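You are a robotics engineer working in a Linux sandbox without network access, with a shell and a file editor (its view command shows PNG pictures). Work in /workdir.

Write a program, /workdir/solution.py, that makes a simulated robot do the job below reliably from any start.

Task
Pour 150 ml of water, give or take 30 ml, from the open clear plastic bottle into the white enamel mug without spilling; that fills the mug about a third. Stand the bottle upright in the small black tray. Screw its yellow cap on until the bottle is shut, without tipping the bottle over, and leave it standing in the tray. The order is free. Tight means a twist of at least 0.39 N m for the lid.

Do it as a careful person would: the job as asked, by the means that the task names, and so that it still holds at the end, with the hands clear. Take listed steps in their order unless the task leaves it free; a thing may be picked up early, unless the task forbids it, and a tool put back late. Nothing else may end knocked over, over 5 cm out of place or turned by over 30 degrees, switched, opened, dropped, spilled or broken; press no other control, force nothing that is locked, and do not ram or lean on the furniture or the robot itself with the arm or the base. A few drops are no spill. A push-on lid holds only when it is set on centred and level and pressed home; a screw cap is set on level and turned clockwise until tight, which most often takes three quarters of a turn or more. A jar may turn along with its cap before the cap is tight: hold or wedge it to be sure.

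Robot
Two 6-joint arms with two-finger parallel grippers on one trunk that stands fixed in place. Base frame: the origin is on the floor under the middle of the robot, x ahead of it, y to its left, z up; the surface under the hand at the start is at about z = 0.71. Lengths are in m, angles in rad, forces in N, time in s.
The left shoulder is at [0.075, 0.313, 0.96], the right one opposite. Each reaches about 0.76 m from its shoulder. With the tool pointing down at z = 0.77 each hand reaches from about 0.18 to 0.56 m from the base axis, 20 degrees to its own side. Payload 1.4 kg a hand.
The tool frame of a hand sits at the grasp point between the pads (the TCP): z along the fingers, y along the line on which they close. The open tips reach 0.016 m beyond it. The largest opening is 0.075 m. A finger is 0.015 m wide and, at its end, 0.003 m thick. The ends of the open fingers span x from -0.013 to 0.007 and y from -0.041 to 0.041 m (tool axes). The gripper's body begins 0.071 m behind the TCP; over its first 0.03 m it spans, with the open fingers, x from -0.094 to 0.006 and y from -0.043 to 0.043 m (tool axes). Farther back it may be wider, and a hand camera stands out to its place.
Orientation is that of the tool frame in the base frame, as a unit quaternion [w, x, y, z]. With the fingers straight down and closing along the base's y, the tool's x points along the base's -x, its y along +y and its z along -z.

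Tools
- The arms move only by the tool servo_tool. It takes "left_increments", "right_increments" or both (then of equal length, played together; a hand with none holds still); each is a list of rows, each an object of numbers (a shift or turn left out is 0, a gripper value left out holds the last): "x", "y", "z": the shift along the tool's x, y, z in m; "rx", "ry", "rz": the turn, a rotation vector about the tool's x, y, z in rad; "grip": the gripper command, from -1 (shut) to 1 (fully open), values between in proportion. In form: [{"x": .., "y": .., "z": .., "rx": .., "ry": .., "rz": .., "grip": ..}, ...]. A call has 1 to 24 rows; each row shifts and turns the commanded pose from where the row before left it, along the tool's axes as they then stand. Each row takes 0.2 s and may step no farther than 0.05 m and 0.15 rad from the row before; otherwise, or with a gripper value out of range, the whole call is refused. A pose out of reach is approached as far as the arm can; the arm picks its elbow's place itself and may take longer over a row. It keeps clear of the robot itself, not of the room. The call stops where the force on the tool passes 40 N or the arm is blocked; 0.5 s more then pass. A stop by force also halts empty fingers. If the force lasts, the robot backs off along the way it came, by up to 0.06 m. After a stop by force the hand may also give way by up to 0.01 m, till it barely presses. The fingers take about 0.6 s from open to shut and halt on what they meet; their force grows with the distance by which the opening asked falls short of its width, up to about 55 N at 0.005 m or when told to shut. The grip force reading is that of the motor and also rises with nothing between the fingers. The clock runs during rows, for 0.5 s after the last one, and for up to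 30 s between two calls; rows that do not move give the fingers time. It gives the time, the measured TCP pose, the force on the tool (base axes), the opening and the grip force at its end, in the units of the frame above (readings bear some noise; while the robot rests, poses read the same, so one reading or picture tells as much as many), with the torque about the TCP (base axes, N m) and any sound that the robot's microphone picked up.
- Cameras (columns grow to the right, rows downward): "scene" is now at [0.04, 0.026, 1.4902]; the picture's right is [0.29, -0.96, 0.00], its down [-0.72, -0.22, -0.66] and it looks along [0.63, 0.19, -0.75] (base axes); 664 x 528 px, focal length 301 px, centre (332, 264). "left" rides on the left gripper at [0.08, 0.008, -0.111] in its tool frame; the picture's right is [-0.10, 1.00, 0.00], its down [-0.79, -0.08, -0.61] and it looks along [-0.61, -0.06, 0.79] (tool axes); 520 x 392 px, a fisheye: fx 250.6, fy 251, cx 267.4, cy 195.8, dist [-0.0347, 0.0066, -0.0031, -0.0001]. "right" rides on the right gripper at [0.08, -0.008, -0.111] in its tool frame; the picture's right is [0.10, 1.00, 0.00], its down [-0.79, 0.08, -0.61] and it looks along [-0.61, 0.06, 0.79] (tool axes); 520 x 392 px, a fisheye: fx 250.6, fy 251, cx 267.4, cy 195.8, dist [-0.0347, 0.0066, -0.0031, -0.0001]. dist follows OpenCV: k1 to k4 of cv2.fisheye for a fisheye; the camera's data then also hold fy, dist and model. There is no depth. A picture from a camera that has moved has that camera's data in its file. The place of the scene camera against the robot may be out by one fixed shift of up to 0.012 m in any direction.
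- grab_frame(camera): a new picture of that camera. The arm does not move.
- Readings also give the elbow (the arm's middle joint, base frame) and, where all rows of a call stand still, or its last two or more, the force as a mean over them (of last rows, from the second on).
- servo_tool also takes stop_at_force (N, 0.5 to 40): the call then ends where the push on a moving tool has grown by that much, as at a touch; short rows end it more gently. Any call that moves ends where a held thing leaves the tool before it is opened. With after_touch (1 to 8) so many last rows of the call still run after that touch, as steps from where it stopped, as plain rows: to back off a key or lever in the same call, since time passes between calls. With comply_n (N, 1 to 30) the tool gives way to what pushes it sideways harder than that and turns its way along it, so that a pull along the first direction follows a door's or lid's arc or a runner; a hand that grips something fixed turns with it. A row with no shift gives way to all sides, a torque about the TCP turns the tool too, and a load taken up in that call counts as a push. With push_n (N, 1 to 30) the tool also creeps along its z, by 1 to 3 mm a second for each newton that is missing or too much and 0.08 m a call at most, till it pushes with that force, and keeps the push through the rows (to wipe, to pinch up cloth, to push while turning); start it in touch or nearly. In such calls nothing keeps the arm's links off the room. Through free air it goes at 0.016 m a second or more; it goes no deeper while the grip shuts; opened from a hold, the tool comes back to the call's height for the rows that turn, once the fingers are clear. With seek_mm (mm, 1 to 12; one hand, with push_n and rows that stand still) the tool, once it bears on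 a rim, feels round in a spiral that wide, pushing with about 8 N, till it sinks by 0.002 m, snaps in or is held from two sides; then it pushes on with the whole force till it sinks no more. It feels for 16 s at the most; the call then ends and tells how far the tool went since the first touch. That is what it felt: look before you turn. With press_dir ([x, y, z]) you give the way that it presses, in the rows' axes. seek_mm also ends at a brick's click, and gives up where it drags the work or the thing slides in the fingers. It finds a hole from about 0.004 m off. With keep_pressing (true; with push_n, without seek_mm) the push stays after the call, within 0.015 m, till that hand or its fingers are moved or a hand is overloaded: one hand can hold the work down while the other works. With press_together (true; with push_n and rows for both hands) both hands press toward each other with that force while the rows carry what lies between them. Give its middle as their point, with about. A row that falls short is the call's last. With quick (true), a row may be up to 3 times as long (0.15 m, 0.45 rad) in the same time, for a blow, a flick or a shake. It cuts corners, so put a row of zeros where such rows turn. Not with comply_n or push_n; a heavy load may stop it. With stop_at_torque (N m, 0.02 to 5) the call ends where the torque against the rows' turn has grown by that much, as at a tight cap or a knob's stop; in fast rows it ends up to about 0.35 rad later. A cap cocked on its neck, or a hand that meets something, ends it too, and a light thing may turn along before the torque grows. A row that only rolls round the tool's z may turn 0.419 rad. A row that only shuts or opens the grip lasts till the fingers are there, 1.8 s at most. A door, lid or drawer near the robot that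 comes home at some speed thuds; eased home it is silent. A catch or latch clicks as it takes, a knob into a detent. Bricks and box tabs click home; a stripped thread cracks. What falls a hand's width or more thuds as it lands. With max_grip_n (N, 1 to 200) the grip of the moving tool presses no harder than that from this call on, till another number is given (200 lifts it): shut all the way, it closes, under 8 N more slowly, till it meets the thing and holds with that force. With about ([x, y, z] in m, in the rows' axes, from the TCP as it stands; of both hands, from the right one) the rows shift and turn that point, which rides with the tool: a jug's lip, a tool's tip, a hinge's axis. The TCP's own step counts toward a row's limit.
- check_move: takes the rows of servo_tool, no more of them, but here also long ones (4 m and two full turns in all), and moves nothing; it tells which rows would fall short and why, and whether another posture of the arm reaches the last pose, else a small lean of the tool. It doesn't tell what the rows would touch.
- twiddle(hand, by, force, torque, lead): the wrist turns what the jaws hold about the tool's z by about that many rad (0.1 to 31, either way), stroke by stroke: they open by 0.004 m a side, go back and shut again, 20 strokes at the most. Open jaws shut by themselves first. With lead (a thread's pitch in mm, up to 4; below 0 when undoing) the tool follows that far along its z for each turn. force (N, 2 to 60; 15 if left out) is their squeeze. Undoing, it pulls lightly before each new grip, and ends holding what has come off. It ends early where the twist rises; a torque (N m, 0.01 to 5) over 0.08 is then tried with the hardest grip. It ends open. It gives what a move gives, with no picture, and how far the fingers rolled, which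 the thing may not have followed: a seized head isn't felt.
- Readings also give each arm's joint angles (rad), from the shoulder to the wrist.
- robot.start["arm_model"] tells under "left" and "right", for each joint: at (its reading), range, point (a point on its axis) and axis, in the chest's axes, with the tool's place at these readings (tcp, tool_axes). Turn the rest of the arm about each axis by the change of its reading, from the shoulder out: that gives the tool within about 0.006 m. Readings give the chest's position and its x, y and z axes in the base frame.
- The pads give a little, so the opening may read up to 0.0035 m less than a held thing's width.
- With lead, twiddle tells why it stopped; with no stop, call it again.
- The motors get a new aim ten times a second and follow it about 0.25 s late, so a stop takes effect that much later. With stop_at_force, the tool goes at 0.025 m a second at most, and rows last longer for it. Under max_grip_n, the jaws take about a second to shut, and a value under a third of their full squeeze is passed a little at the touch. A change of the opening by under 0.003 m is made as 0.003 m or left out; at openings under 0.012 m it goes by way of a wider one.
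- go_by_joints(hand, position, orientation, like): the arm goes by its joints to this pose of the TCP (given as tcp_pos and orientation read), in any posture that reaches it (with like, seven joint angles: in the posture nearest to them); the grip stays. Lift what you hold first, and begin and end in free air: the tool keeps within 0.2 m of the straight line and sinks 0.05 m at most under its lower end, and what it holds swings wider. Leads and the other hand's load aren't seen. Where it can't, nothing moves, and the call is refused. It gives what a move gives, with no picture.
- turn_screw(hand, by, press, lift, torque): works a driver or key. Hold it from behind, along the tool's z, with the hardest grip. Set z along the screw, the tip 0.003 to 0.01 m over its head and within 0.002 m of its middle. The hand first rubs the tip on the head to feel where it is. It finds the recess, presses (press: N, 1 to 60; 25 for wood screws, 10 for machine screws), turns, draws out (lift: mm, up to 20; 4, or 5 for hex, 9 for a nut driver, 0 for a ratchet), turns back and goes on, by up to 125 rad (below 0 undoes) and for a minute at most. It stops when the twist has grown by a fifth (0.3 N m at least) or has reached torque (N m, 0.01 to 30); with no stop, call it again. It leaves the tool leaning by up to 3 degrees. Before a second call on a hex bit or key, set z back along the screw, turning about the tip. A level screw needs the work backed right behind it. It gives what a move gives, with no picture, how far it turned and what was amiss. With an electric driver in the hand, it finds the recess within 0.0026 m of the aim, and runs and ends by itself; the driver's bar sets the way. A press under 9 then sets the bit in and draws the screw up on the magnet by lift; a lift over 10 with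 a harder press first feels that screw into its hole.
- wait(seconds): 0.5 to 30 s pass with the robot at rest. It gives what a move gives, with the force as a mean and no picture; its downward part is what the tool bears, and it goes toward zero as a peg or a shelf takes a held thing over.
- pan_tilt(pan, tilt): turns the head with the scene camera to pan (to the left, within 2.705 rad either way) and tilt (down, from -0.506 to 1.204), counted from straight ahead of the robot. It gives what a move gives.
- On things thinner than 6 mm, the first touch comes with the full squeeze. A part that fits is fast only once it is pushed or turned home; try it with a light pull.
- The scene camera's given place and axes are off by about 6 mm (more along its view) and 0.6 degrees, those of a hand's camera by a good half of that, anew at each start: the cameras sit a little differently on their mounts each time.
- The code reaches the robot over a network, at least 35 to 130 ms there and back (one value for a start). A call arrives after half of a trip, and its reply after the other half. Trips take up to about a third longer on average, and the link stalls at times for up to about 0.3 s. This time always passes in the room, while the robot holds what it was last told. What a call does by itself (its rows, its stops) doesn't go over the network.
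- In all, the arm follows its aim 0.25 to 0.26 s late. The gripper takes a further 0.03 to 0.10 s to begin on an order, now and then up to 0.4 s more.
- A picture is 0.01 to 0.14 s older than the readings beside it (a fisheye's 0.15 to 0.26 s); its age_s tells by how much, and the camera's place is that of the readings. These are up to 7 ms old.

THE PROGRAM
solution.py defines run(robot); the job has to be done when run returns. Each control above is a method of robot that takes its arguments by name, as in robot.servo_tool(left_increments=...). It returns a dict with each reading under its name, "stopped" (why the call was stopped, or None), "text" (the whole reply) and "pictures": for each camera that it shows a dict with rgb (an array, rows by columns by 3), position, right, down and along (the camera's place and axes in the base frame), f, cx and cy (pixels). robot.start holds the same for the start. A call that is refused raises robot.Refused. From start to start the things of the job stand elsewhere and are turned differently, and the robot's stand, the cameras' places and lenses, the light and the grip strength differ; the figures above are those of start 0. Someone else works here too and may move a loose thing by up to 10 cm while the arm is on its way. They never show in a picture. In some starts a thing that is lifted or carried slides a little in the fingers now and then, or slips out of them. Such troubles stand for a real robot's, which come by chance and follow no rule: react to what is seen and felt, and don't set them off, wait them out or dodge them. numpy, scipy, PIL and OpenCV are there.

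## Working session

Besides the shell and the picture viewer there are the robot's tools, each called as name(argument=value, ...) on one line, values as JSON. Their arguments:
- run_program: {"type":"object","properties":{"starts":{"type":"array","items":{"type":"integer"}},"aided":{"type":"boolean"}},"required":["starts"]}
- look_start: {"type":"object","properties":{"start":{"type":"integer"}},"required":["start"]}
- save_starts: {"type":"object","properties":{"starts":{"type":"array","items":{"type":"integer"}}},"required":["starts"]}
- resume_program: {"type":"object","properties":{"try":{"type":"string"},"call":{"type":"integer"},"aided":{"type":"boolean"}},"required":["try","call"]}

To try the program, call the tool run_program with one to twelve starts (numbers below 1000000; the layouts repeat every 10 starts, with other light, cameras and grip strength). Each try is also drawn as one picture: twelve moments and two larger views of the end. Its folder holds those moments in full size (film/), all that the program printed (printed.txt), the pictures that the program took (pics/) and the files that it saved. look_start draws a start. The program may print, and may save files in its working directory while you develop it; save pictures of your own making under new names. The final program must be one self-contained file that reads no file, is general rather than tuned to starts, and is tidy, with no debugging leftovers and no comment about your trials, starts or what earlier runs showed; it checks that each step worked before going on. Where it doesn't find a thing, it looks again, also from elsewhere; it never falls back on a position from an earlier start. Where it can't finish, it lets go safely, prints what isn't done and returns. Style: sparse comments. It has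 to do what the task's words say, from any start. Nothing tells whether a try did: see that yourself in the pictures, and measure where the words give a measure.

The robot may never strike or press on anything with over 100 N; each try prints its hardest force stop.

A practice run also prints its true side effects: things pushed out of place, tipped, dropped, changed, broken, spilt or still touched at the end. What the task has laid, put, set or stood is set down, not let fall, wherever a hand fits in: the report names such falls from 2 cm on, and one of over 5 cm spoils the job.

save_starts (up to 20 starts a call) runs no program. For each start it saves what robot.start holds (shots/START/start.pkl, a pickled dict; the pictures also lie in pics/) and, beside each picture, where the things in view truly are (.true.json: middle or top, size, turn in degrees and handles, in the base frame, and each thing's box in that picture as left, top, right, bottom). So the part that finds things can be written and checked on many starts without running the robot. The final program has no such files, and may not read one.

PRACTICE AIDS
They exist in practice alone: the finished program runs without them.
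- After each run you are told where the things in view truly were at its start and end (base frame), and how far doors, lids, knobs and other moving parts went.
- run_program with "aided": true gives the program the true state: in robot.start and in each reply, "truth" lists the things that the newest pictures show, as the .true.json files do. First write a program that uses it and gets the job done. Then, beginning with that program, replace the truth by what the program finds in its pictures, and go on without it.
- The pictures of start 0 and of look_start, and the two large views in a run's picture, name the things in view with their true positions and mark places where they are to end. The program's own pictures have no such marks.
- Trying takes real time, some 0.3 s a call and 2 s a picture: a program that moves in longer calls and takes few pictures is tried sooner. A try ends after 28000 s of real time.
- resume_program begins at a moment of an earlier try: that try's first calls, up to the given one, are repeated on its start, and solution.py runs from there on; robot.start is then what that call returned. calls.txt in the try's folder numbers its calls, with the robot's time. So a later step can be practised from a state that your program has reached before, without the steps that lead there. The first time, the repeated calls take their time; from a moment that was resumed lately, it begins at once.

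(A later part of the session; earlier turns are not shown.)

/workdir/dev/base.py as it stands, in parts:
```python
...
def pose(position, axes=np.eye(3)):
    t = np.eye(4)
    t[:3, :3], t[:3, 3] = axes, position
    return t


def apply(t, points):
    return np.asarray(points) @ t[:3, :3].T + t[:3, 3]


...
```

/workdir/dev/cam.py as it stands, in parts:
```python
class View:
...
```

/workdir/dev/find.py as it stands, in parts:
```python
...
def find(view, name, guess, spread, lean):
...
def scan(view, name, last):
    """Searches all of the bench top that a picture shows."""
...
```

View /workdir/dev/m0.png

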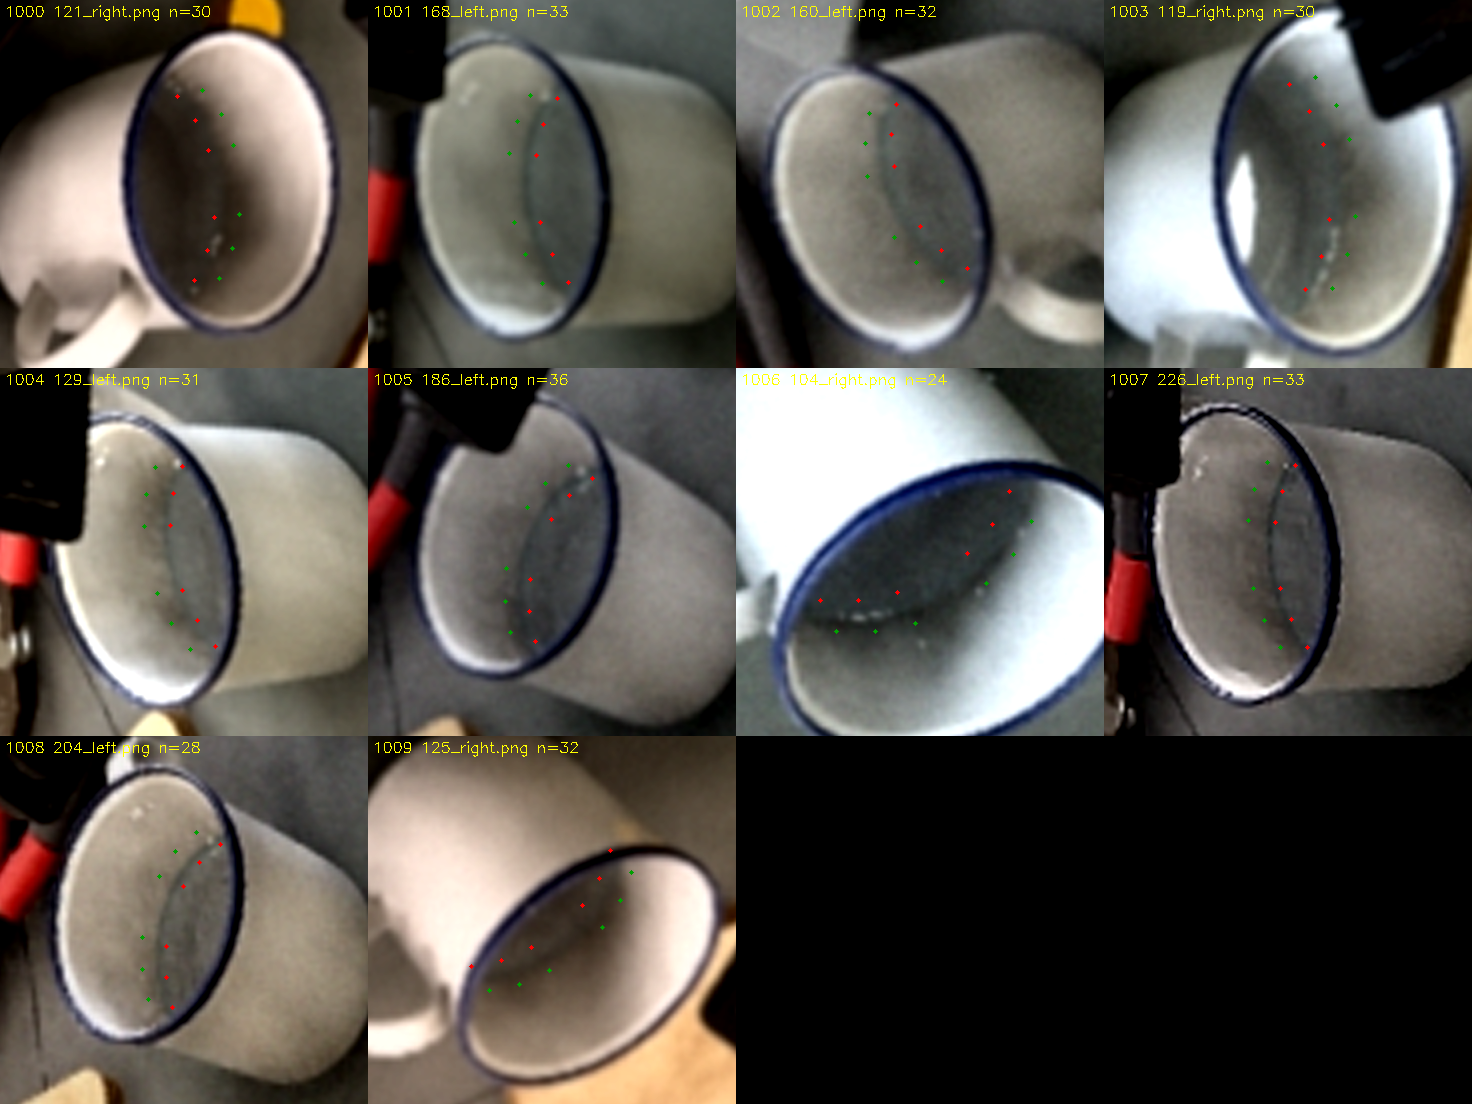

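run_program(starts=[52310,7741,90412,33873,61204,148555,27096,804317,4468,315929], aided=false)

```text
start 52310: the program ran to its end; ended at 337 s after 282 calls; force stops 0; side effects: none; picture: runs/041_start52310/film.png
truly, at the start (base frame, m): water bottle middle [0.539, 0.193, 0.816], turned -158.0 degrees; enamel mug middle [0.624, -0.088, 0.75], turned -89.0 degrees; small tray middle [0.489, -0.07, 0.725], turned 99.0 degrees; scrap scale tare button middle [0.429, -0.32, 0.729], slid to -0.0 (shut 0.0, open 0.002); scrap scale middle [0.515, -0.265, 0.719], turned -90.0 degrees; finished copper bundle middle [0.5, -0.46, 0.737], turned -105.0 degrees; copper bin middle [0.52, -0.455, 0.752], turned -90.0 degrees; finished copper bundle middle [0.585, -0.45, 0.737], turned -80.0 degrees; plastic bin middle [0.52, -0.625, 0.752], turned -90.0 degrees; pliers handle middle [0.769, -0.212, 0.721], turned to 0.0 degrees (shut 0.0, open 32.0); lid middle [0.62, 0.03, 0.716], turned -90.0 degrees; combination pliers middle [0.815, -0.222, 0.72], turned -138.0 degrees; copper wire ball middle [0.421, 0.487, 0.728], turned -62.0 degrees
truly, at the end (base frame, m): water bottle middle [0.498, -0.073, 0.82], turned 133.0 degrees; enamel mug middle [0.624, -0.088, 0.75], turned -89.0 degrees; small tray middle [0.49, -0.071, 0.725], turned 99.0 degrees; scrap scale tare button middle [0.429, -0.32, 0.729], slid to -0.0 (shut 0.0, open 0.002); copper wire ball middle [0.421, 0.487, 0.728], turned -62.0 degrees; finished copper bundle middle [0.5, -0.46, 0.737], turned -105.0 degrees; copper bin middle [0.52, -0.455, 0.752], turned -90.0 degrees; plain winding frame middle [0.5, 0.581, 0.791], turned -53.0 degrees; copper wire middle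 [0.557, 0.544, 0.771]; scrap scale middle [0.515, -0.265, 0.719], turned -90.0 degrees; finished copper bundle middle [0.585, -0.45, 0.737], turned -80.0 degrees; nearly stripped stator middle [0.533, 0.606, 0.791], turned -53.0 degrees; lid middle [0.498, -0.073, 0.924], turned 48.0 degrees; plastic bin middle [0.52, -0.625, 0.752], turned -90.0 degrees; terminal winding frame middle [0.566, 0.631, 0.792], turned -53.0 degrees
truly, parts that move: scrap scale tare button slides from 0 (shut) to 2 (open) mm: -0 at the start, -0 to -0 on the way, -0 at the end; pliers handle turns from 0 (shut) to 32 (open) degrees: 0 at the start, 0 to 0 on the way, 0 at the end
Done: about 150 ml are in the mug and the shut bottle stands in the tray.

start 7741: the program ran to its end; ended at 443 s after 323 calls; force stops 0; side effects: none; picture: runs/041_start7741/film.png
truly, at the start (base frame, m): water bottle middle [0.521, 0.209, 0.816], turned -91.0 degrees; enamel mug middle [0.72, -0.045, 0.75], turned -90.0 degrees; small tray middle [0.523, 0.005, 0.725], turned 9.0 degrees; scrap scale tare button middle [0.479, -0.27, 0.729], slid to -0.0 (shut 0.0, open 0.002); finished copper bundle middle [0.55, -0.41, 0.737], turned -105.0 degrees; scrap scale middle [0.565, -0.215, 0.719], turned -90.0 degrees; copper bin middle [0.57, -0.405, 0.752], turned -90.0 degrees; finished copper bundle middle [0.635, -0.4, 0.737], turned -80.0 degrees; plastic bin middle [0.57, -0.575, 0.752], turned -90.0 degrees
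truly, at the end (base frame, m): water bottle middle [0.523, 0.009, 0.82], turned -66.0 degrees; enamel mug middle [0.72, -0.045, 0.75], turned -90.0 degrees; small tray middle [0.523, 0.004, 0.725], turned 9.0 degrees; scrap scale tare button middle [0.479, -0.27, 0.729], slid to -0.0 (shut 0.0, open 0.002); copper wire ball middle [0.471, 0.537, 0.728], turned -62.0 degrees; finished copper bundle middle [0.55, -0.41, 0.737], turned -105.0 degrees; copper bin middle [0.57, -0.405, 0.752], turned -90.0 degrees; plain winding frame middle [0.55, 0.631, 0.791], turned -53.0 degrees; plastic bin middle [0.57, -0.575, 0.752], turned -90.0 degrees; finished copper bundle middle [0.635, -0.4, 0.737], turned -80.0 degrees; scrap scale middle [0.565, -0.215, 0.719], turned -90.0 degrees; copper wire middle [0.607, 0.594, 0.771]; nearly stripped stator middle [0.583, 0.656, 0.791], turned -53.0 degrees
truly, parts that move: scrap scale tare button slides from 0 (shut) to 2 (open) mm: -0 at the start, -0 to -0 on the way, -0 at the end; pliers handle turns from 0 (shut) to 32 (open) degrees: 0 at the start, 0 to 0 on the way, 0 at the end
Trouble: the bottle seems to have been moved.
Done: about 141 ml are in the mug and the shut bottle stands in the tray.

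start 90412: the program ran to its end; ended at 318 s after 270 calls; force stops 0; side effects: none; picture: runs/041_start90412/film.png
truly, at the start (base frame, m): water bottle middle [0.524, 0.126, 0.816], turned 86.0 degrees; enamel mug middle [0.618, -0.137, 0.75], turned 88.0 degrees; small tray middle [0.473, -0.071, 0.725], turned -105.0 degrees; scrap scale tare button middle [0.429, -0.37, 0.729], slid to -0.0 (shut 0.0, open 0.002); scrap scale middle [0.515, -0.315, 0.719], turned -90.0 degrees; finished copper bundle middle [0.5, -0.51, 0.737], turned -105.0 degrees; copper bin middle [0.52, -0.505, 0.752], turned -90.0 degrees; finished copper bundle middle [0.585, -0.5, 0.737], turned -80.0 degrees; copper wire ball middle [0.421, 0.437, 0.728], turned -62.0 degrees; plain winding frame middle [0.5, 0.531, 0.791], turned -53.0 degrees; nearly stripped stator middle [0.533, 0.556, 0.791], turned -53.0 degrees; lid middle [0.62, -0.02, 0.716], turned -90.0 degrees; terminal winding frame middle [0.566, 0.581, 0.792], turned -53.0 degrees; copper wire middle [0.557, 0.494, 0.771]; pliers handle middle [0.769, -0.262, 0.721], turned to 0.0 degrees (shut 0.0, open 32.0); plastic bin middle [0.52, -0.675, 0.752], turned -90.0 degrees
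truly, at the end (base frame, m): water bottle middle [0.467, -0.081, 0.82], turned 134.0 degrees; enamel mug middle [0.618, -0.137, 0.75], turned 88.0 degrees; small tray middle [0.471, -0.075, 0.725], turned -105.0 degrees; scrap scale tare button middle [0.429, -0.37, 0.729], slid to -0.0 (shut 0.0, open 0.002); copper wire ball middle [0.421, 0.437, 0.728], turned -62.0 degrees; plain winding frame middle [0.5, 0.531, 0.791], turned -53.0 degrees; nearly stripped stator middle [0.533, 0.556, 0.791], turned -53.0 degrees; finished copper bundle middle [0.5, -0.51, 0.737], turned -105.0 degrees; copper wire middle [0.557, 0.494, 0.771]; lid middle [0.467, -0.081, 0.924], turned 8.0 degrees; copper bin middle [0.52, -0.505, 0.752], turned -90.0 degrees; scrap scale middle [0.515, -0.315, 0.719], turned -90.0 degrees; terminal winding frame middle [0.566, 0.581, 0.792], turned -53.0 degrees; finished copper bundle middle [0.585, -0.5, 0.737], turned -80.0 degrees; plastic bin middle [0.52, -0.675, 0.752], turned -90.0 degrees
truly, parts that move: scrap scale tare button slides from 0 (shut) to 2 (open) mm: -0 at the start, -0 to -0 on the way, -0 at the end; pliers handle turns from 0 (shut) to 32 (open) degrees: 0 at the start, 0 to 0 on the way, 0 at the end
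Done: about 155 ml are in the mug and the shut bottle stands in the tray.

start 33873: the program ran to its end; ended at 334 s after 265 calls; force stops 0; side effects: none; picture: runs/041_start33873/film.png
truly, at the start (base frame, m): water bottle middle [0.538, 0.203, 0.816], turned 133.0 degrees; enamel mug middle [0.687, -0.024, 0.75], turned -93.0 degrees; small tray middle [0.516, 0.005, 0.725], turned -34.0 degrees; scrap scale tare button middle [0.479, -0.27, 0.729], slid to -0.0 (shut 0.0, open 0.002); finished copper bundle middle [0.55, -0.41, 0.737], turned -105.0 degrees; scrap scale middle [0.565, -0.215, 0.719], turned -90.0 degrees; copper bin middle [0.57, -0.405, 0.752], turned -90.0 degrees; finished copper bundle middle [0.635, -0.4, 0.737], turned -80.0 degrees; plastic bin middle [0.57, -0.575, 0.752], turned -90.0 degrees
truly, at the end (base frame, m): water bottle middle [0.522, -0.001, 0.82], turned 68.0 degrees; enamel mug middle [0.687, -0.024, 0.75], turned -93.0 degrees; small tray middle [0.516, 0.005, 0.725], turned -34.0 degrees; scrap scale tare button middle [0.479, -0.27, 0.729], slid to -0.0 (shut 0.0, open 0.002); finished copper bundle middle [0.55, -0.41, 0.737], turned -105.0 degrees; copper wire ball middle [0.471, 0.537, 0.728], turned -62.0 degrees; copper bin middle [0.57, -0.405, 0.752], turned -90.0 degrees; plain winding frame middle [0.55, 0.631, 0.791], turned -53.0 degrees; plastic bin middle [0.57, -0.575, 0.752], turned -90.0 degrees; finished copper bundle middle [0.635, -0.4, 0.737], turned -80.0 degrees; scrap scale middle [0.565, -0.215, 0.719], turned -90.0 degrees; copper wire middle [0.607, 0.594, 0.771]; nearly stripped stator middle [0.583, 0.656, 0.791], turned -53.0 degrees; lid middle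 [0.522, -0.001, 0.924], turned 36.0 degrees
truly, parts that move: scrap scale tare button slides from 0 (shut) to 2 (open) mm: -0 at the start, -0 to -0 on the way, -0 at the end; pliers handle turns from 0 (shut) to 32 (open) degrees: 0 at the start, 0 to 0 on the way, 0 at the end
Done: about 148 ml are in the mug and the shut bottle stands in the tray.

start 61204: the program ran to its end; ended at 340 s after 273 calls; force stops 0; side effects: none; picture: runs/041_start61204/film.png
truly, at the start (base frame, m): water bottle middle [0.651, -0.007, 0.816], turned 175.0 degrees; enamel mug middle [0.72, -0.195, 0.75], turned -90.0 degrees; small tray middle [0.507, 0.011, 0.725], turned -1.0 degrees; copper wire ball middle [0.471, 0.387, 0.728], turned -62.0 degrees; plain winding frame middle [0.55, 0.481, 0.791], turned -53.0 degrees; nearly stripped stator middle [0.583, 0.506, 0.791], turned -53.0 degrees; copper wire middle [0.607, 0.443, 0.771]; terminal winding frame middle [0.616, 0.531, 0.792], turned -53.0 degrees
truly, at the end (base frame, m): water bottle middle [0.502, 0.013, 0.82], turned 160.0 degrees; enamel mug middle [0.72, -0.195, 0.75], turned -90.0 degrees; small tray middle [0.507, 0.011, 0.725], turned -1.0 degrees; copper wire ball middle [0.471, 0.387, 0.728], turned -62.0 degrees; plain winding frame middle [0.55, 0.481, 0.791], turned -53.0 degrees; scrap scale tare button middle [0.479, -0.42, 0.729], slid to -0.0 (shut 0.0, open 0.002); nearly stripped stator middle [0.583, 0.506, 0.791], turned -53.0 degrees; copper wire middle [0.607, 0.443, 0.771]; terminal winding frame middle [0.616, 0.531, 0.792], turned -53.0 degrees; scrap scale middle [0.565, -0.365, 0.719], turned -90.0 degrees; finished copper bundle middle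 [0.55, -0.56, 0.737], turned -105.0 degrees; copper bin middle [0.57, -0.555, 0.752], turned -90.0 degrees; lid middle [0.502, 0.013, 0.924], turned 60.0 degrees
truly, parts that move: scrap scale tare button slides from 0 (shut) to 2 (open) mm: -0 at the start, -0 to -0 on the way, -0 at the end; pliers handle turns from 0 (shut) to 32 (open) degrees: 0 at the start, 0 to 0 on the way, 0 at the end
Done: about 150 ml are in the mug and the shut bottle stands in the tray.

start 148555: the program ran to its end; ended at 417 s after 317 calls; force stops 0; side effects: none; picture: runs/041_start148555/film.png
truly, at the start (base frame, m): water bottle middle [0.547, 0.179, 0.816], turned -58.0 degrees; enamel mug middle [0.72, -0.145, 0.75], turned -90.0 degrees; small tray middle [0.527, 0.026, 0.725], turned -75.0 degrees; scrap scale tare button middle [0.479, -0.37, 0.729], slid to -0.0 (shut 0.0, open 0.002); scrap scale middle [0.565, -0.315, 0.719], turned -90.0 degrees; finished copper bundle middle [0.55, -0.51, 0.737], turned -105.0 degrees; copper bin middle [0.57, -0.505, 0.752], turned -90.0 degrees; finished copper bundle middle [0.635, -0.5, 0.737], turned -80.0 degrees; copper wire ball middle [0.471, 0.437, 0.728], turned -62.0 degrees; plain winding frame middle [0.55, 0.531, 0.791], turned -53.0 degrees; lid middle [0.67, -0.02, 0.716], turned -90.0 degrees; nearly stripped stator middle [0.583, 0.556, 0.791], turned -53.0 degrees; plastic bin middle [0.57, -0.675, 0.752], turned -90.0 degrees; copper wire middle [0.607, 0.494, 0.771]; terminal winding frame middle [0.616, 0.581, 0.792], turned -53.0 degrees
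truly, at the end (base frame, m): water bottle middle [0.519, 0.023, 0.82], turned -46.0 degrees; enamel mug middle [0.72, -0.145, 0.75], turned -90.0 degrees; small tray middle [0.528, 0.026, 0.725], turned -75.0 degrees; scrap scale tare button middle [0.479, -0.37, 0.729], slid to -0.0 (shut 0.0, open 0.002); copper wire ball middle [0.471, 0.437, 0.728], turned -62.0 degrees; plain winding frame middle [0.55, 0.531, 0.791], turned -53.0 degrees; finished copper bundle middle [0.55, -0.51, 0.737], turned -105.0 degrees; nearly stripped stator middle [0.583, 0.556, 0.791], turned -53.0 degrees; copper bin middle [0.57, -0.505, 0.752], turned -90.0 degrees; scrap scale middle [0.565, -0.315, 0.719], turned -90.0 degrees; copper wire middle [0.607, 0.494, 0.771]; terminal winding frame middle [0.616, 0.581, 0.792], turned -53.0 degrees; finished copper bundle middle [0.635, -0.5, 0.737], turned -80.0 degrees; lid middle [0.519, 0.023, 0.924], turned 64.0 degrees
truly, parts that move: scrap scale tare button slides from 0 (shut) to 2 (open) mm: -0 at the start, -0 to -0 on the way, -0 at the end; pliers handle turns from 0 (shut) to 32 (open) degrees: 0 at the start, 0 to 0 on the way, 0 at the end
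Done: about 148 ml are in the mug and the shut bottle stands in the tray.

start 27096: the program ran to its end; ended at 320 s after 253 calls; force stops 0; side effects: none; picture: runs/041_start27096/film.png
truly, at the start (base frame, m): water bottle middle [0.453, 0.178, 0.816], turned -29.0 degrees; enamel mug middle [0.607, -0.116, 0.75], turned -77.0 degrees; small tray middle [0.486, 0.049, 0.725], turned -175.0 degrees; scrap scale tare button middle [0.429, -0.37, 0.729], slid to -0.0 (shut 0.0, open 0.002); scrap scale middle [0.515, -0.315, 0.719], turned -90.0 degrees; finished copper bundle middle [0.5, -0.51, 0.737], turned -105.0 degrees; copper bin middle [0.52, -0.505, 0.752], turned -90.0 degrees; finished copper bundle middle [0.585, -0.5, 0.737], turned -80.0 degrees; lid middle [0.62, -0.02, 0.716], turned -90.0 degrees; pliers handle middle [0.769, -0.262, 0.721], turned to 0.0 degrees (shut 0.0, open 32.0); copper wire ball middle [0.421, 0.437, 0.728], turned -62.0 degrees; plastic bin middle [0.52, -0.675, 0.752], turned -90.0 degrees; combination pliers middle [0.815, -0.272, 0.72], turned -138.0 degrees
truly, at the end (base frame, m): water bottle middle [0.487, 0.053, 0.82], turned -36.0 degrees; enamel mug middle [0.607, -0.116, 0.75], turned -77.0 degrees; small tray middle [0.482, 0.044, 0.725], turned -175.0 degrees; scrap scale tare button middle [0.429, -0.37, 0.729], slid to -0.0 (shut 0.0, open 0.002); copper wire ball middle [0.421, 0.437, 0.728], turned -62.0 degrees; plain winding frame middle [0.5, 0.531, 0.791], turned -53.0 degrees; finished copper bundle middle [0.5, -0.51, 0.737], turned -105.0 degrees; copper bin middle [0.52, -0.505, 0.752], turned -90.0 degrees; nearly stripped stator middle [0.533, 0.556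, 0.791], turned -53.0 degrees; copper wire middle [0.557, 0.494, 0.771]; scrap scale middle [0.515, -0.315, 0.719], turned -90.0 degrees; lid middle [0.487, 0.053, 0.924], turned 58.0 degrees; terminal winding frame middle [0.566, 0.581, 0.792], turned -53.0 degrees; finished copper bundle middle [0.585, -0.5, 0.737], turned -80.0 degrees; plastic bin middle [0.52, -0.675, 0.752], turned -90.0 degrees
truly, parts that move: scrap scale tare button slides from 0 (shut) to 2 (open) mm: -0 at the start, -0 to -0 on the way, -0 at the end; pliers handle turns from 0 (shut) to 32 (open) degrees: 0 at the start, 0 to 0 on the way, 0 at the end
Done: about 143 ml are in the mug and the shut bottle stands in the tray.

start 804317: the program ran to its end; ended at 411 s after 333 calls; force stops 0; side effects: none; picture: runs/041_start804317/film.png
truly, at the start (base frame, m): water bottle middle [0.533, 0.28, 0.816], turned 174.0 degrees; enamel mug middle [0.72, -0.045, 0.75], turned -90.0 degrees; small tray middle [0.525, 0.017, 0.725], turned 59.0 degrees; scrap scale tare button middle [0.479, -0.27, 0.729], slid to -0.0 (shut 0.0, open 0.002); finished copper bundle middle [0.55, -0.41, 0.737], turned -105.0 degrees; scrap scale middle [0.565, -0.215, 0.719], turned -90.0 degrees; copper bin middle [0.57, -0.405, 0.752], turned -90.0 degrees; finished copper bundle middle [0.635, -0.4, 0.737], turned -80.0 degrees; plastic bin middle [0.57, -0.575, 0.752], turned -90.0 degrees
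truly, at the end (base frame, m): water bottle middle [0.526, 0.02, 0.82], turned 109.0 degrees; enamel mug middle [0.72, -0.045, 0.75], turned -90.0 degrees; small tray middle [0.525, 0.013, 0.725], turned 59.0 degrees; scrap scale tare button middle [0.479, -0.27, 0.729], slid to -0.0 (shut 0.0, open 0.002); finished copper bundle middle [0.55, -0.41, 0.737], turned -105.0 degrees; copper wire ball middle [0.471, 0.537, 0.728], turned -62.0 degrees; copper bin middle [0.57, -0.405, 0.752], turned -90.0 degrees; plain winding frame middle [0.55, 0.631, 0.791], turned -53.0 degrees; plastic bin middle [0.57, -0.575, 0.752], turned -90.0 degrees; finished copper bundle middle [0.635, -0.4, 0.737], turned -80.0 degrees; scrap scale middle [0.565, -0.215, 0.719], turned -90.0 degrees; copper wire middle [0.607, 0.594, 0.771]; lid middle [0.526, 0.02, 0.924], turned 11.0 degrees; nearly stripped stator middle [0.583, 0.656, 0.791], turned -53.0 degrees
truly, parts that move: scrap scale tare button slides from 0 (shut) to 2 (open) mm: -0 at the start, -0 to -0 on the way, -0 at the end; pliers handle turns from 0 (shut) to 32 (open) degrees: 0 at the start, 0 to 0 on the way, 0 at the end
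Done: about 146 ml are in the mug and the shut bottle stands in the tray.

start 4468: the program ran to its end; ended at 399 s after 312 calls; force stops 0; side effects: none; picture: runs/041_start4468/film.png
truly, at the start (base frame, m): water bottle middle [0.533, 0.135, 0.816], turned -18.0 degrees; enamel mug middle [0.72, -0.095, 0.75], turned -90.0 degrees; small tray middle [0.543, -0.087, 0.725], turned -7.0 degrees; copper wire ball middle [0.471, 0.487, 0.728], turned -62.0 degrees; plain winding frame middle [0.55, 0.581, 0.791], turned -53.0 degrees; scrap scale tare button middle [0.479, -0.32, 0.729], slid to -0.0 (shut 0.0, open 0.002); nearly stripped stator middle [0.583, 0.606, 0.791], turned -53.0 degrees
truly, at the end (base frame, m): water bottle middle [0.549, -0.084, 0.82], turned -135.0 degrees; enamel mug middle [0.72, -0.095, 0.75], turned -90.0 degrees; small tray middle [0.544, -0.087, 0.725], turned -7.0 degrees; scrap scale tare button middle [0.479, -0.32, 0.729], slid to -0.0 (shut 0.0, open 0.002); copper wire ball middle [0.471, 0.487, 0.728], turned -62.0 degrees; finished copper bundle middle [0.55, -0.46, 0.737], turned -105.0 degrees; copper bin middle [0.57, -0.455, 0.752], turned -90.0 degrees; plain winding frame middle [0.55, 0.581, 0.791], turned -53.0 degrees; lid middle [0.549, -0.084, 0.924], turned 10.0 degrees; copper wire middle [0.607, 0.543, 0.771]; nearly stripped stator middle [0.583, 0.606, 0.791], turned -53.0 degrees; scrap scale middle [0.565, -0.265, 0.719], turned -90.0 degrees; finished copper bundle middle [0.635, -0.45, 0.737], turned -80.0 degrees; plastic bin middle [0.57, -0.625, 0.752], turned -90.0 degrees; terminal winding frame middle [0.616, 0.631, 0.792], turned -53.0 degrees
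truly, parts that move: scrap scale tare button slides from 0 (shut) to 2 (open) mm: -0 at the start, -0 to -0 on the way, -0 at the end; pliers handle turns from 0 (shut) to 32 (open) degrees: 0 at the start, 0 to 0 on the way, 0 at the end
Done: about 150 ml are in the mug and the shut bottle stands in the tray.

start 315929: the program ran to its end; ended at 392 s after 319 calls; force stops 0; side effects: none; picture: runs/041_start315929/film.png
truly, at the start (base frame, m): water bottle middle [0.555, 0.235, 0.816], turned 69.0 degrees; enamel mug middle [0.72, -0.045, 0.75], turned -90.0 degrees; small tray middle [0.495, -0.004, 0.725], turned 94.0 degrees; scrap scale tare button middle [0.479, -0.27, 0.729], slid to -0.0 (shut 0.0, open 0.002); finished copper bundle middle [0.55, -0.41, 0.737], turned -105.0 degrees; scrap scale middle [0.565, -0.215, 0.719], turned -90.0 degrees; copper bin middle [0.57, -0.405, 0.752], turned -90.0 degrees; finished copper bundle middle [0.635, -0.4, 0.737], turned -80.0 degrees; plastic bin middle [0.57, -0.575, 0.752], turned -90.0 degrees; copper wire ball middle [0.471, 0.537, 0.728], turned -62.0 degrees
truly, at the end (base frame, m): water bottle middle [0.487, -0.001, 0.82], turned -10.0 degrees; enamel mug middle [0.72, -0.045, 0.75], turned -90.0 degrees; small tray middle [0.496, -0.004, 0.725], turned 94.0 degrees; scrap scale tare button middle [0.479, -0.27, 0.729], slid to -0.0 (shut 0.0, open 0.002); copper wire ball middle [0.471, 0.537, 0.728], turned -62.0 degrees; finished copper bundle middle [0.55, -0.41, 0.737], turned -105.0 degrees; copper bin middle [0.57, -0.405, 0.752], turned -90.0 degrees; plain winding frame middle [0.55, 0.631, 0.791], turned -53.0 degrees; plastic bin middle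 [0.57, -0.575, 0.752], turned -90.0 degrees; finished copper bundle middle [0.635, -0.4, 0.737], turned -80.0 degrees; copper wire middle [0.607, 0.594, 0.771]; scrap scale middle [0.565, -0.215, 0.719], turned -90.0 degrees; nearly stripped stator middle [0.583, 0.656, 0.791], turned -53.0 degrees; lid middle [0.487, -0.001, 0.924], turned 11.0 degrees
truly, parts that move: scrap scale tare button slides from 0 (shut) to 2 (open) mm: -0 at the start, -0 to -0 on the way, -0 at the end; pliers handle turns from 0 (shut) to 32 (open) degrees: 0 at the start, 0 to 0 on the way, 0 at the end
Done: about 150 ml are in the mug and the shut bottle stands in the tray.
```

View /workdir/runs/041_start7741/film.png

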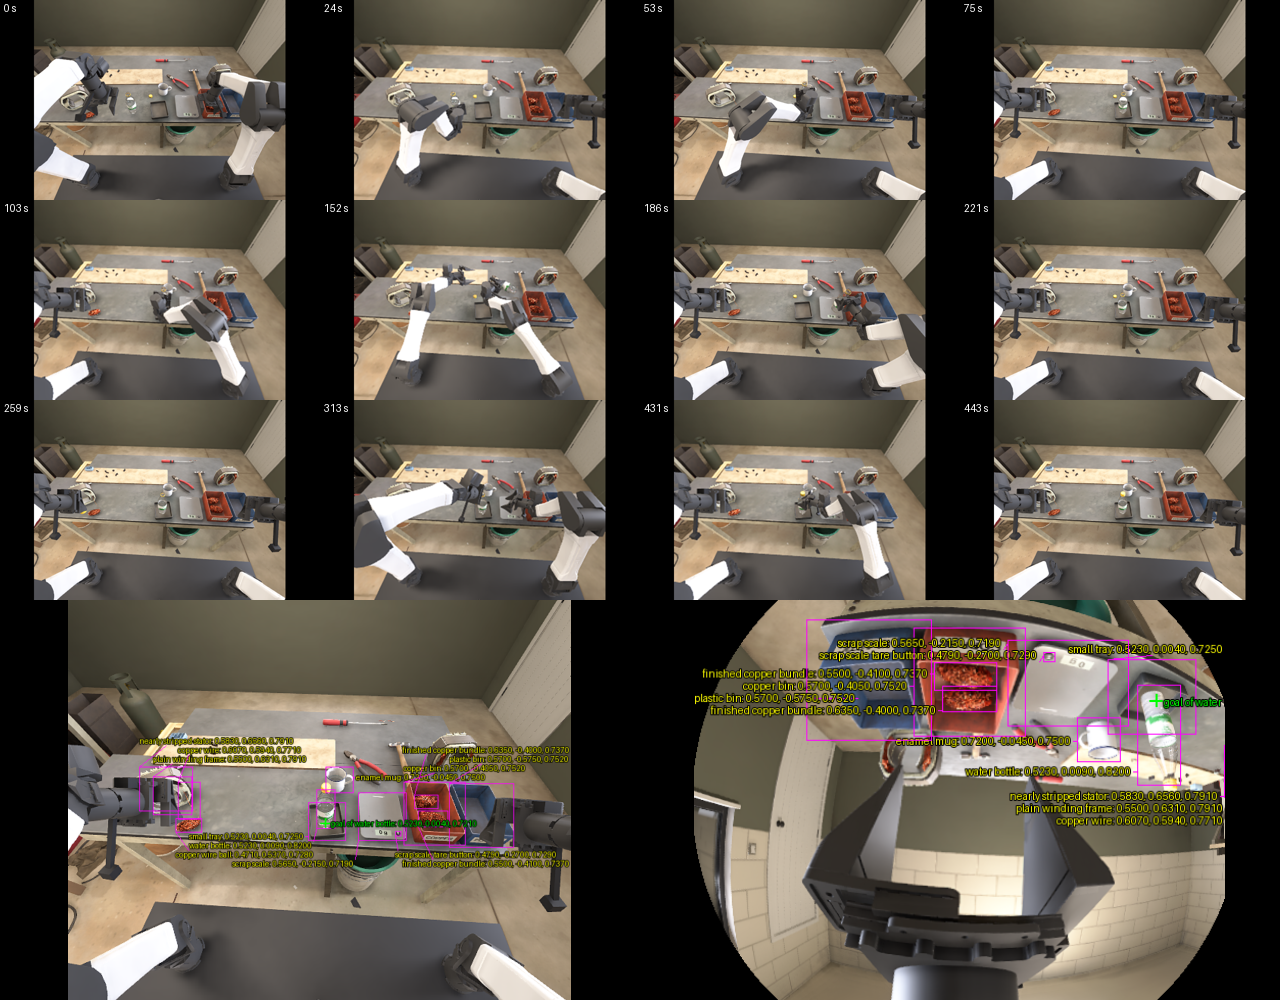

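```bash
cd /workdir && ls runs/041_start7741/film; ls runs/041_start7741/pics | grep png | tr '\n' ' '; cat runs/041_start7741/printed.txt | head
```

```text
00_0s.png
01_24s.png
02_53s.png
03_75s.png
04_103s.png
05_152s.png
06_186s.png
07_221s.png
08_259s.png
09_313s.png
10_431s.png
11_443s.png
000_left.png 000_right.png 000_scene.png 005_scene.png 010_left.png 014_left.png 019_left.png 025_left.png 031_left.png 033_scene.png 034_scene.png 037_left.png 038_scene.png 054_scene.png 059_right.png 063_right.png 067_right.png 073_right.png 079_right.png 084_left.png 088_right.png 091_right.png 094_left.png 096_left.png 098_left.png 100_left.png 102_right.png 103_left.png 105_left.png 108_left.png 110_left.png 112_right.png 113_left.png 115_left.png 117_left.png 119_left.png 121_right.png 122_left.png 125_left.png 127_left.png 129_left.png 131_right.png 132_left.png 134_left.png 136_left.png 139_left.png 141_right.png 142_left.png 144_left.png 146_left.png 148_left.png 150_right.png 151_left.png 153_left.png 156_left.png 159_left.png 166_right.png 168_scene.png 169_scene.png 171_right.png 173_scene.png 174_scene.png 177_right.png 178_scene.png 193_scene.png 195_scene.png 198_left.png 202_left.png 205_left.png 208_left.png 213_left.png 218_scene.png 221_left.png 224_left.png 227_left.png 230_right.png 235_scene.png 238_left.png 241_left.png 243_left.png 247_right.png 250_right.png 257_right.png 262_left.png 266_left.png 270_left.png 276_left.png 289_left.png 304_left.png 318_left.png 332_left.png 357_scene.png Trouble: the bottle seems to have been moved.
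Done: about 141 ml are in the mug and the shut bottle stands in the tray.
```

```bash
cd /workdir && python3 - <<'EOF'
from PIL import Image, ImageDraw
d='runs/041_start7741/'
items=[('film/08_259s.png',(290,230,400,340)),('film/11_443s.png',(290,230,400,340)),('pics/357_scene.png',(290,230,400,340)),('pics/230_right.png',None),
       ('pics/266_left.png',(170,130,370,330)),('pics/270_left.png',(170,130,370,330)),('pics/289_left.png',(170,130,370,330)),('pics/332_left.png',(170,130,370,330))]
W=380
out=Image.new('RGB',(4*W,2*W))
for k,(p,b) in enumerate(items):
    im=Image.open(d+p).convert('RGB')
    if b: im=im.crop(b)
    im=im.resize((W,int(W*im.height/im.width)),Image.LANCZOS); ImageDraw.Draw(im).text((3,3),p,fill=(255,255,0))
    out.paste(im,(k%4*W,k//4*W))
out.save('dev/m0.png')
EOF
```

```text
(no output)
```

View /workdir/dev/m0.png

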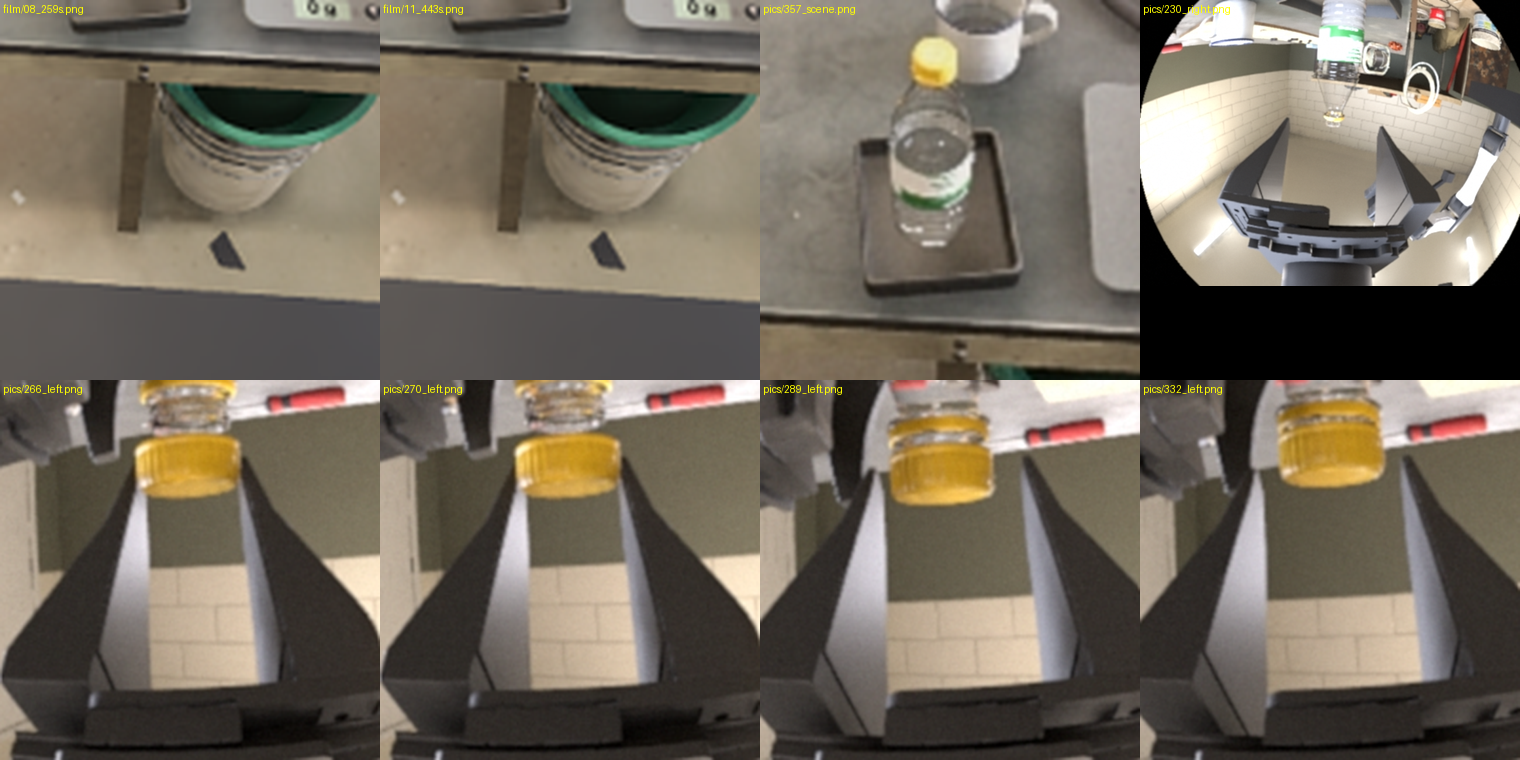

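```bash
cd /workdir && python3 - <<'EOF'
import sys, json; sys.path.insert(0,'/workdir')
import numpy as np, solution as S
from PIL import Image
d='runs/041_start7741/pics/'
def load(p):
    j=json.load(open(d+p+'.json')); j['rgb']=np.array(Image.open(d+p+'.png').convert('RGB')); return S.View(j)
for p in ('193_scene','195_scene','218_scene','235_scene'):
    print(p, S.scan(load(p),'bottle',None)[:3,3].round(4))
for p in ('059_right','230_right','247_right','221_left','238_left'):
    f=S.find(load(p),'bottle',S.pose([0.523,0.009,0.7135]),0.04,0.06)
    print(p, None if f is None else S.apply(f,0.13*S.UP).round(4))
EOF
python3 dev/levels.py 52310:.624:-.088 7741:.72:-.045 90412:.618:-.137 33873:.687:-.024 61204:.72:-.195 148555:.72:-.145 27096:.607:-.116 804317:.72:-.045 4468:.72:-.095 315929:.72:-.045
```

```text
193_scene [0.5424 0.0101 0.71  ]
195_scene [0.5425 0.01   0.71  ]
218_scene [0.5423 0.01   0.71  ]
235_scene [0.5424 0.0102 0.71  ]
059_right [0.5258 0.0101 0.8488]
230_right [0.5208 0.0128 0.8496]
247_right [0.5208 0.0116 0.849 ]
221_left [0.5255 0.0104 0.8438]
238_left [0.5251 0.0106 0.8441]
```

View /workdir/dev/m0.png

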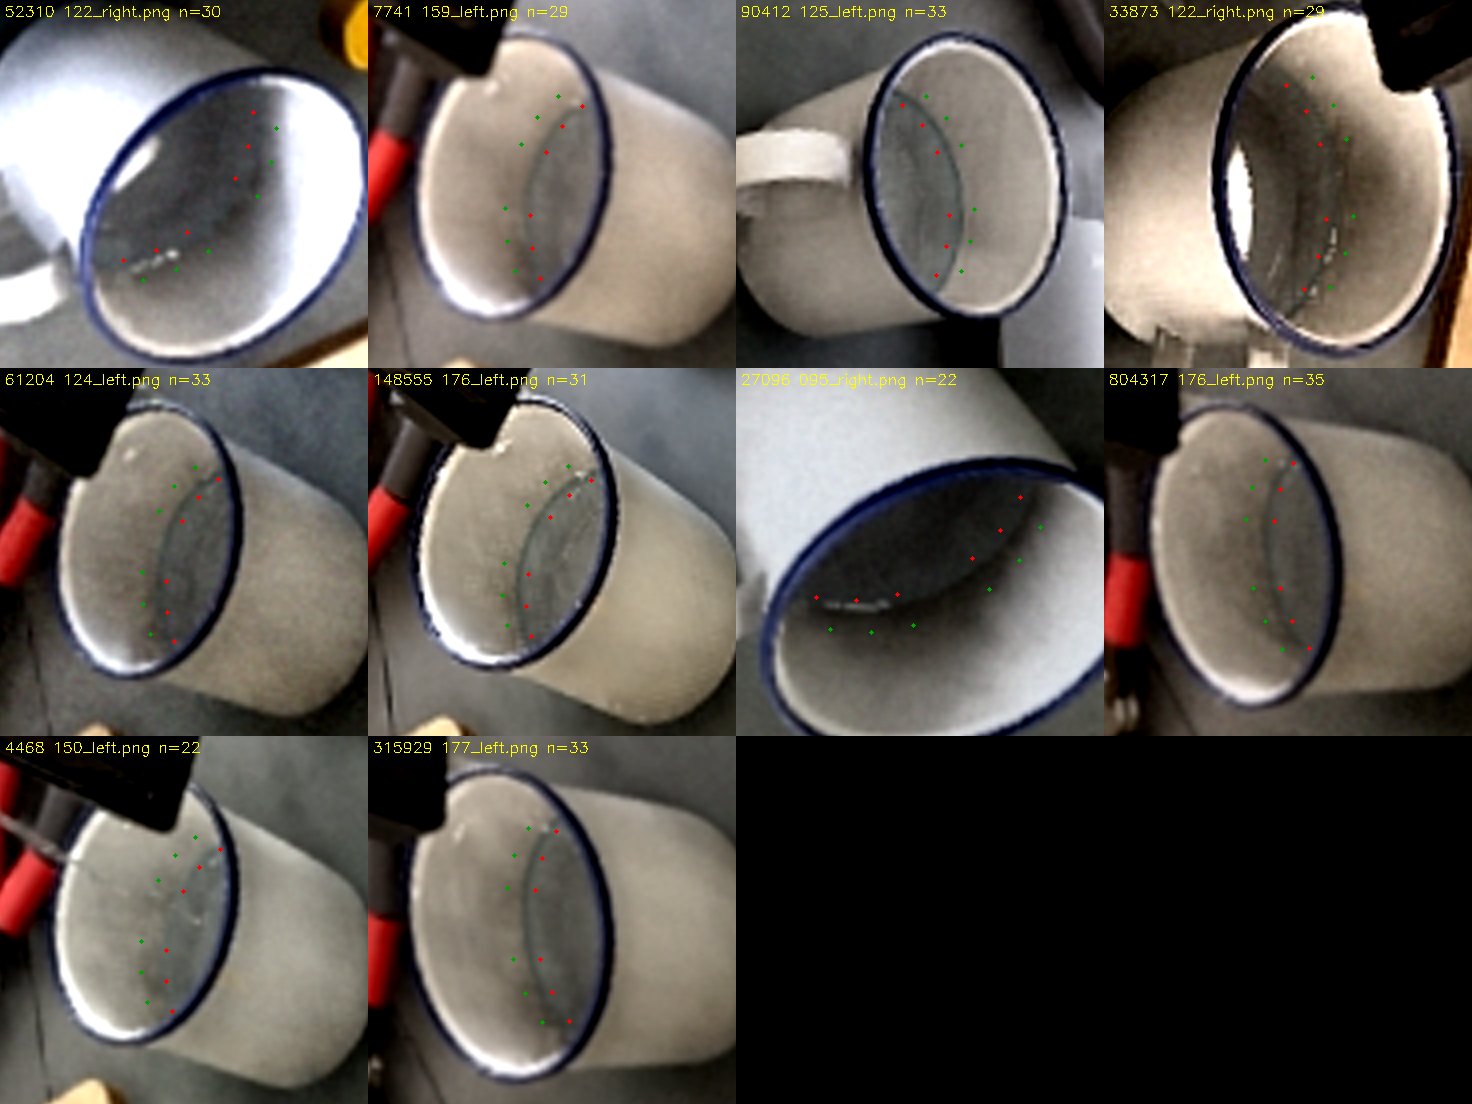

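```bash
cd /workdir && python3 - <<'EOF'
import sys, json, glob, os; sys.path.insert(0,'/workdir')
import numpy as np, solution as S
from PIL import Image
def load(p):
    j=json.load(open(p[:-4]+'.json')); j['rgb']=np.array(Image.open(p).convert('RGB')); return S.View(j)
# does each montage picture end its pour?
for run,name in dict(a=0).items() and [('1000','121_right'),('1001','168_left'),('1002','160_left'),('1003','119_right'),('1004','129_left'),('1005','186_left'),('1006','104_right'),('1007','226_left'),('1008','204_left'),('1009','125_right'),('52310','122_right'),('7741','159_left'),('90412','125_left'),('33873','122_right'),('61204','124_left'),('148555','176_left'),('27096','095_right'),('804317','176_left'),('4468','150_left'),('315929','177_left')]:
    d=glob.glob(f'runs/04*_start{run}')[-1]+'/pics/'
    side=name.split('_')[1]; p0=np.array(json.load(open(d+name+'.json'))['position'])
    later=[os.path.basename(p) for p in sorted(glob.glob(d+f'*_{side}.json')) if os.path.basename(p)>name+'.json' and np.linalg.norm(np.array(json.load(open(p))['position'])-p0)<0.02]
    if later: print(run, later)
EOF
sed -i 's/tuple(np.round(j\[.position.\], 2))/tuple(np.round(np.array(j["position"]) + 0.003, 2))/' dev/levels.py && python3 dev/levels.py 4468:.72:-.095; python3 -c "
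from PIL import Image
im=Image.open('/workdir/dev/m0.png'); im.crop((0,0,368,368)).save('/workdir/dev/m0.png')"; cmp solution.py runs/041_start4468/solution.py && echo same
```

```text
4468 ['154_left.json']
same
```

View /workdir/dev/m0.png

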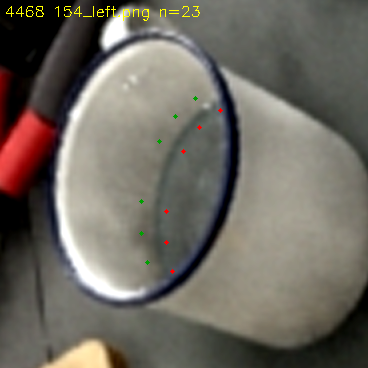

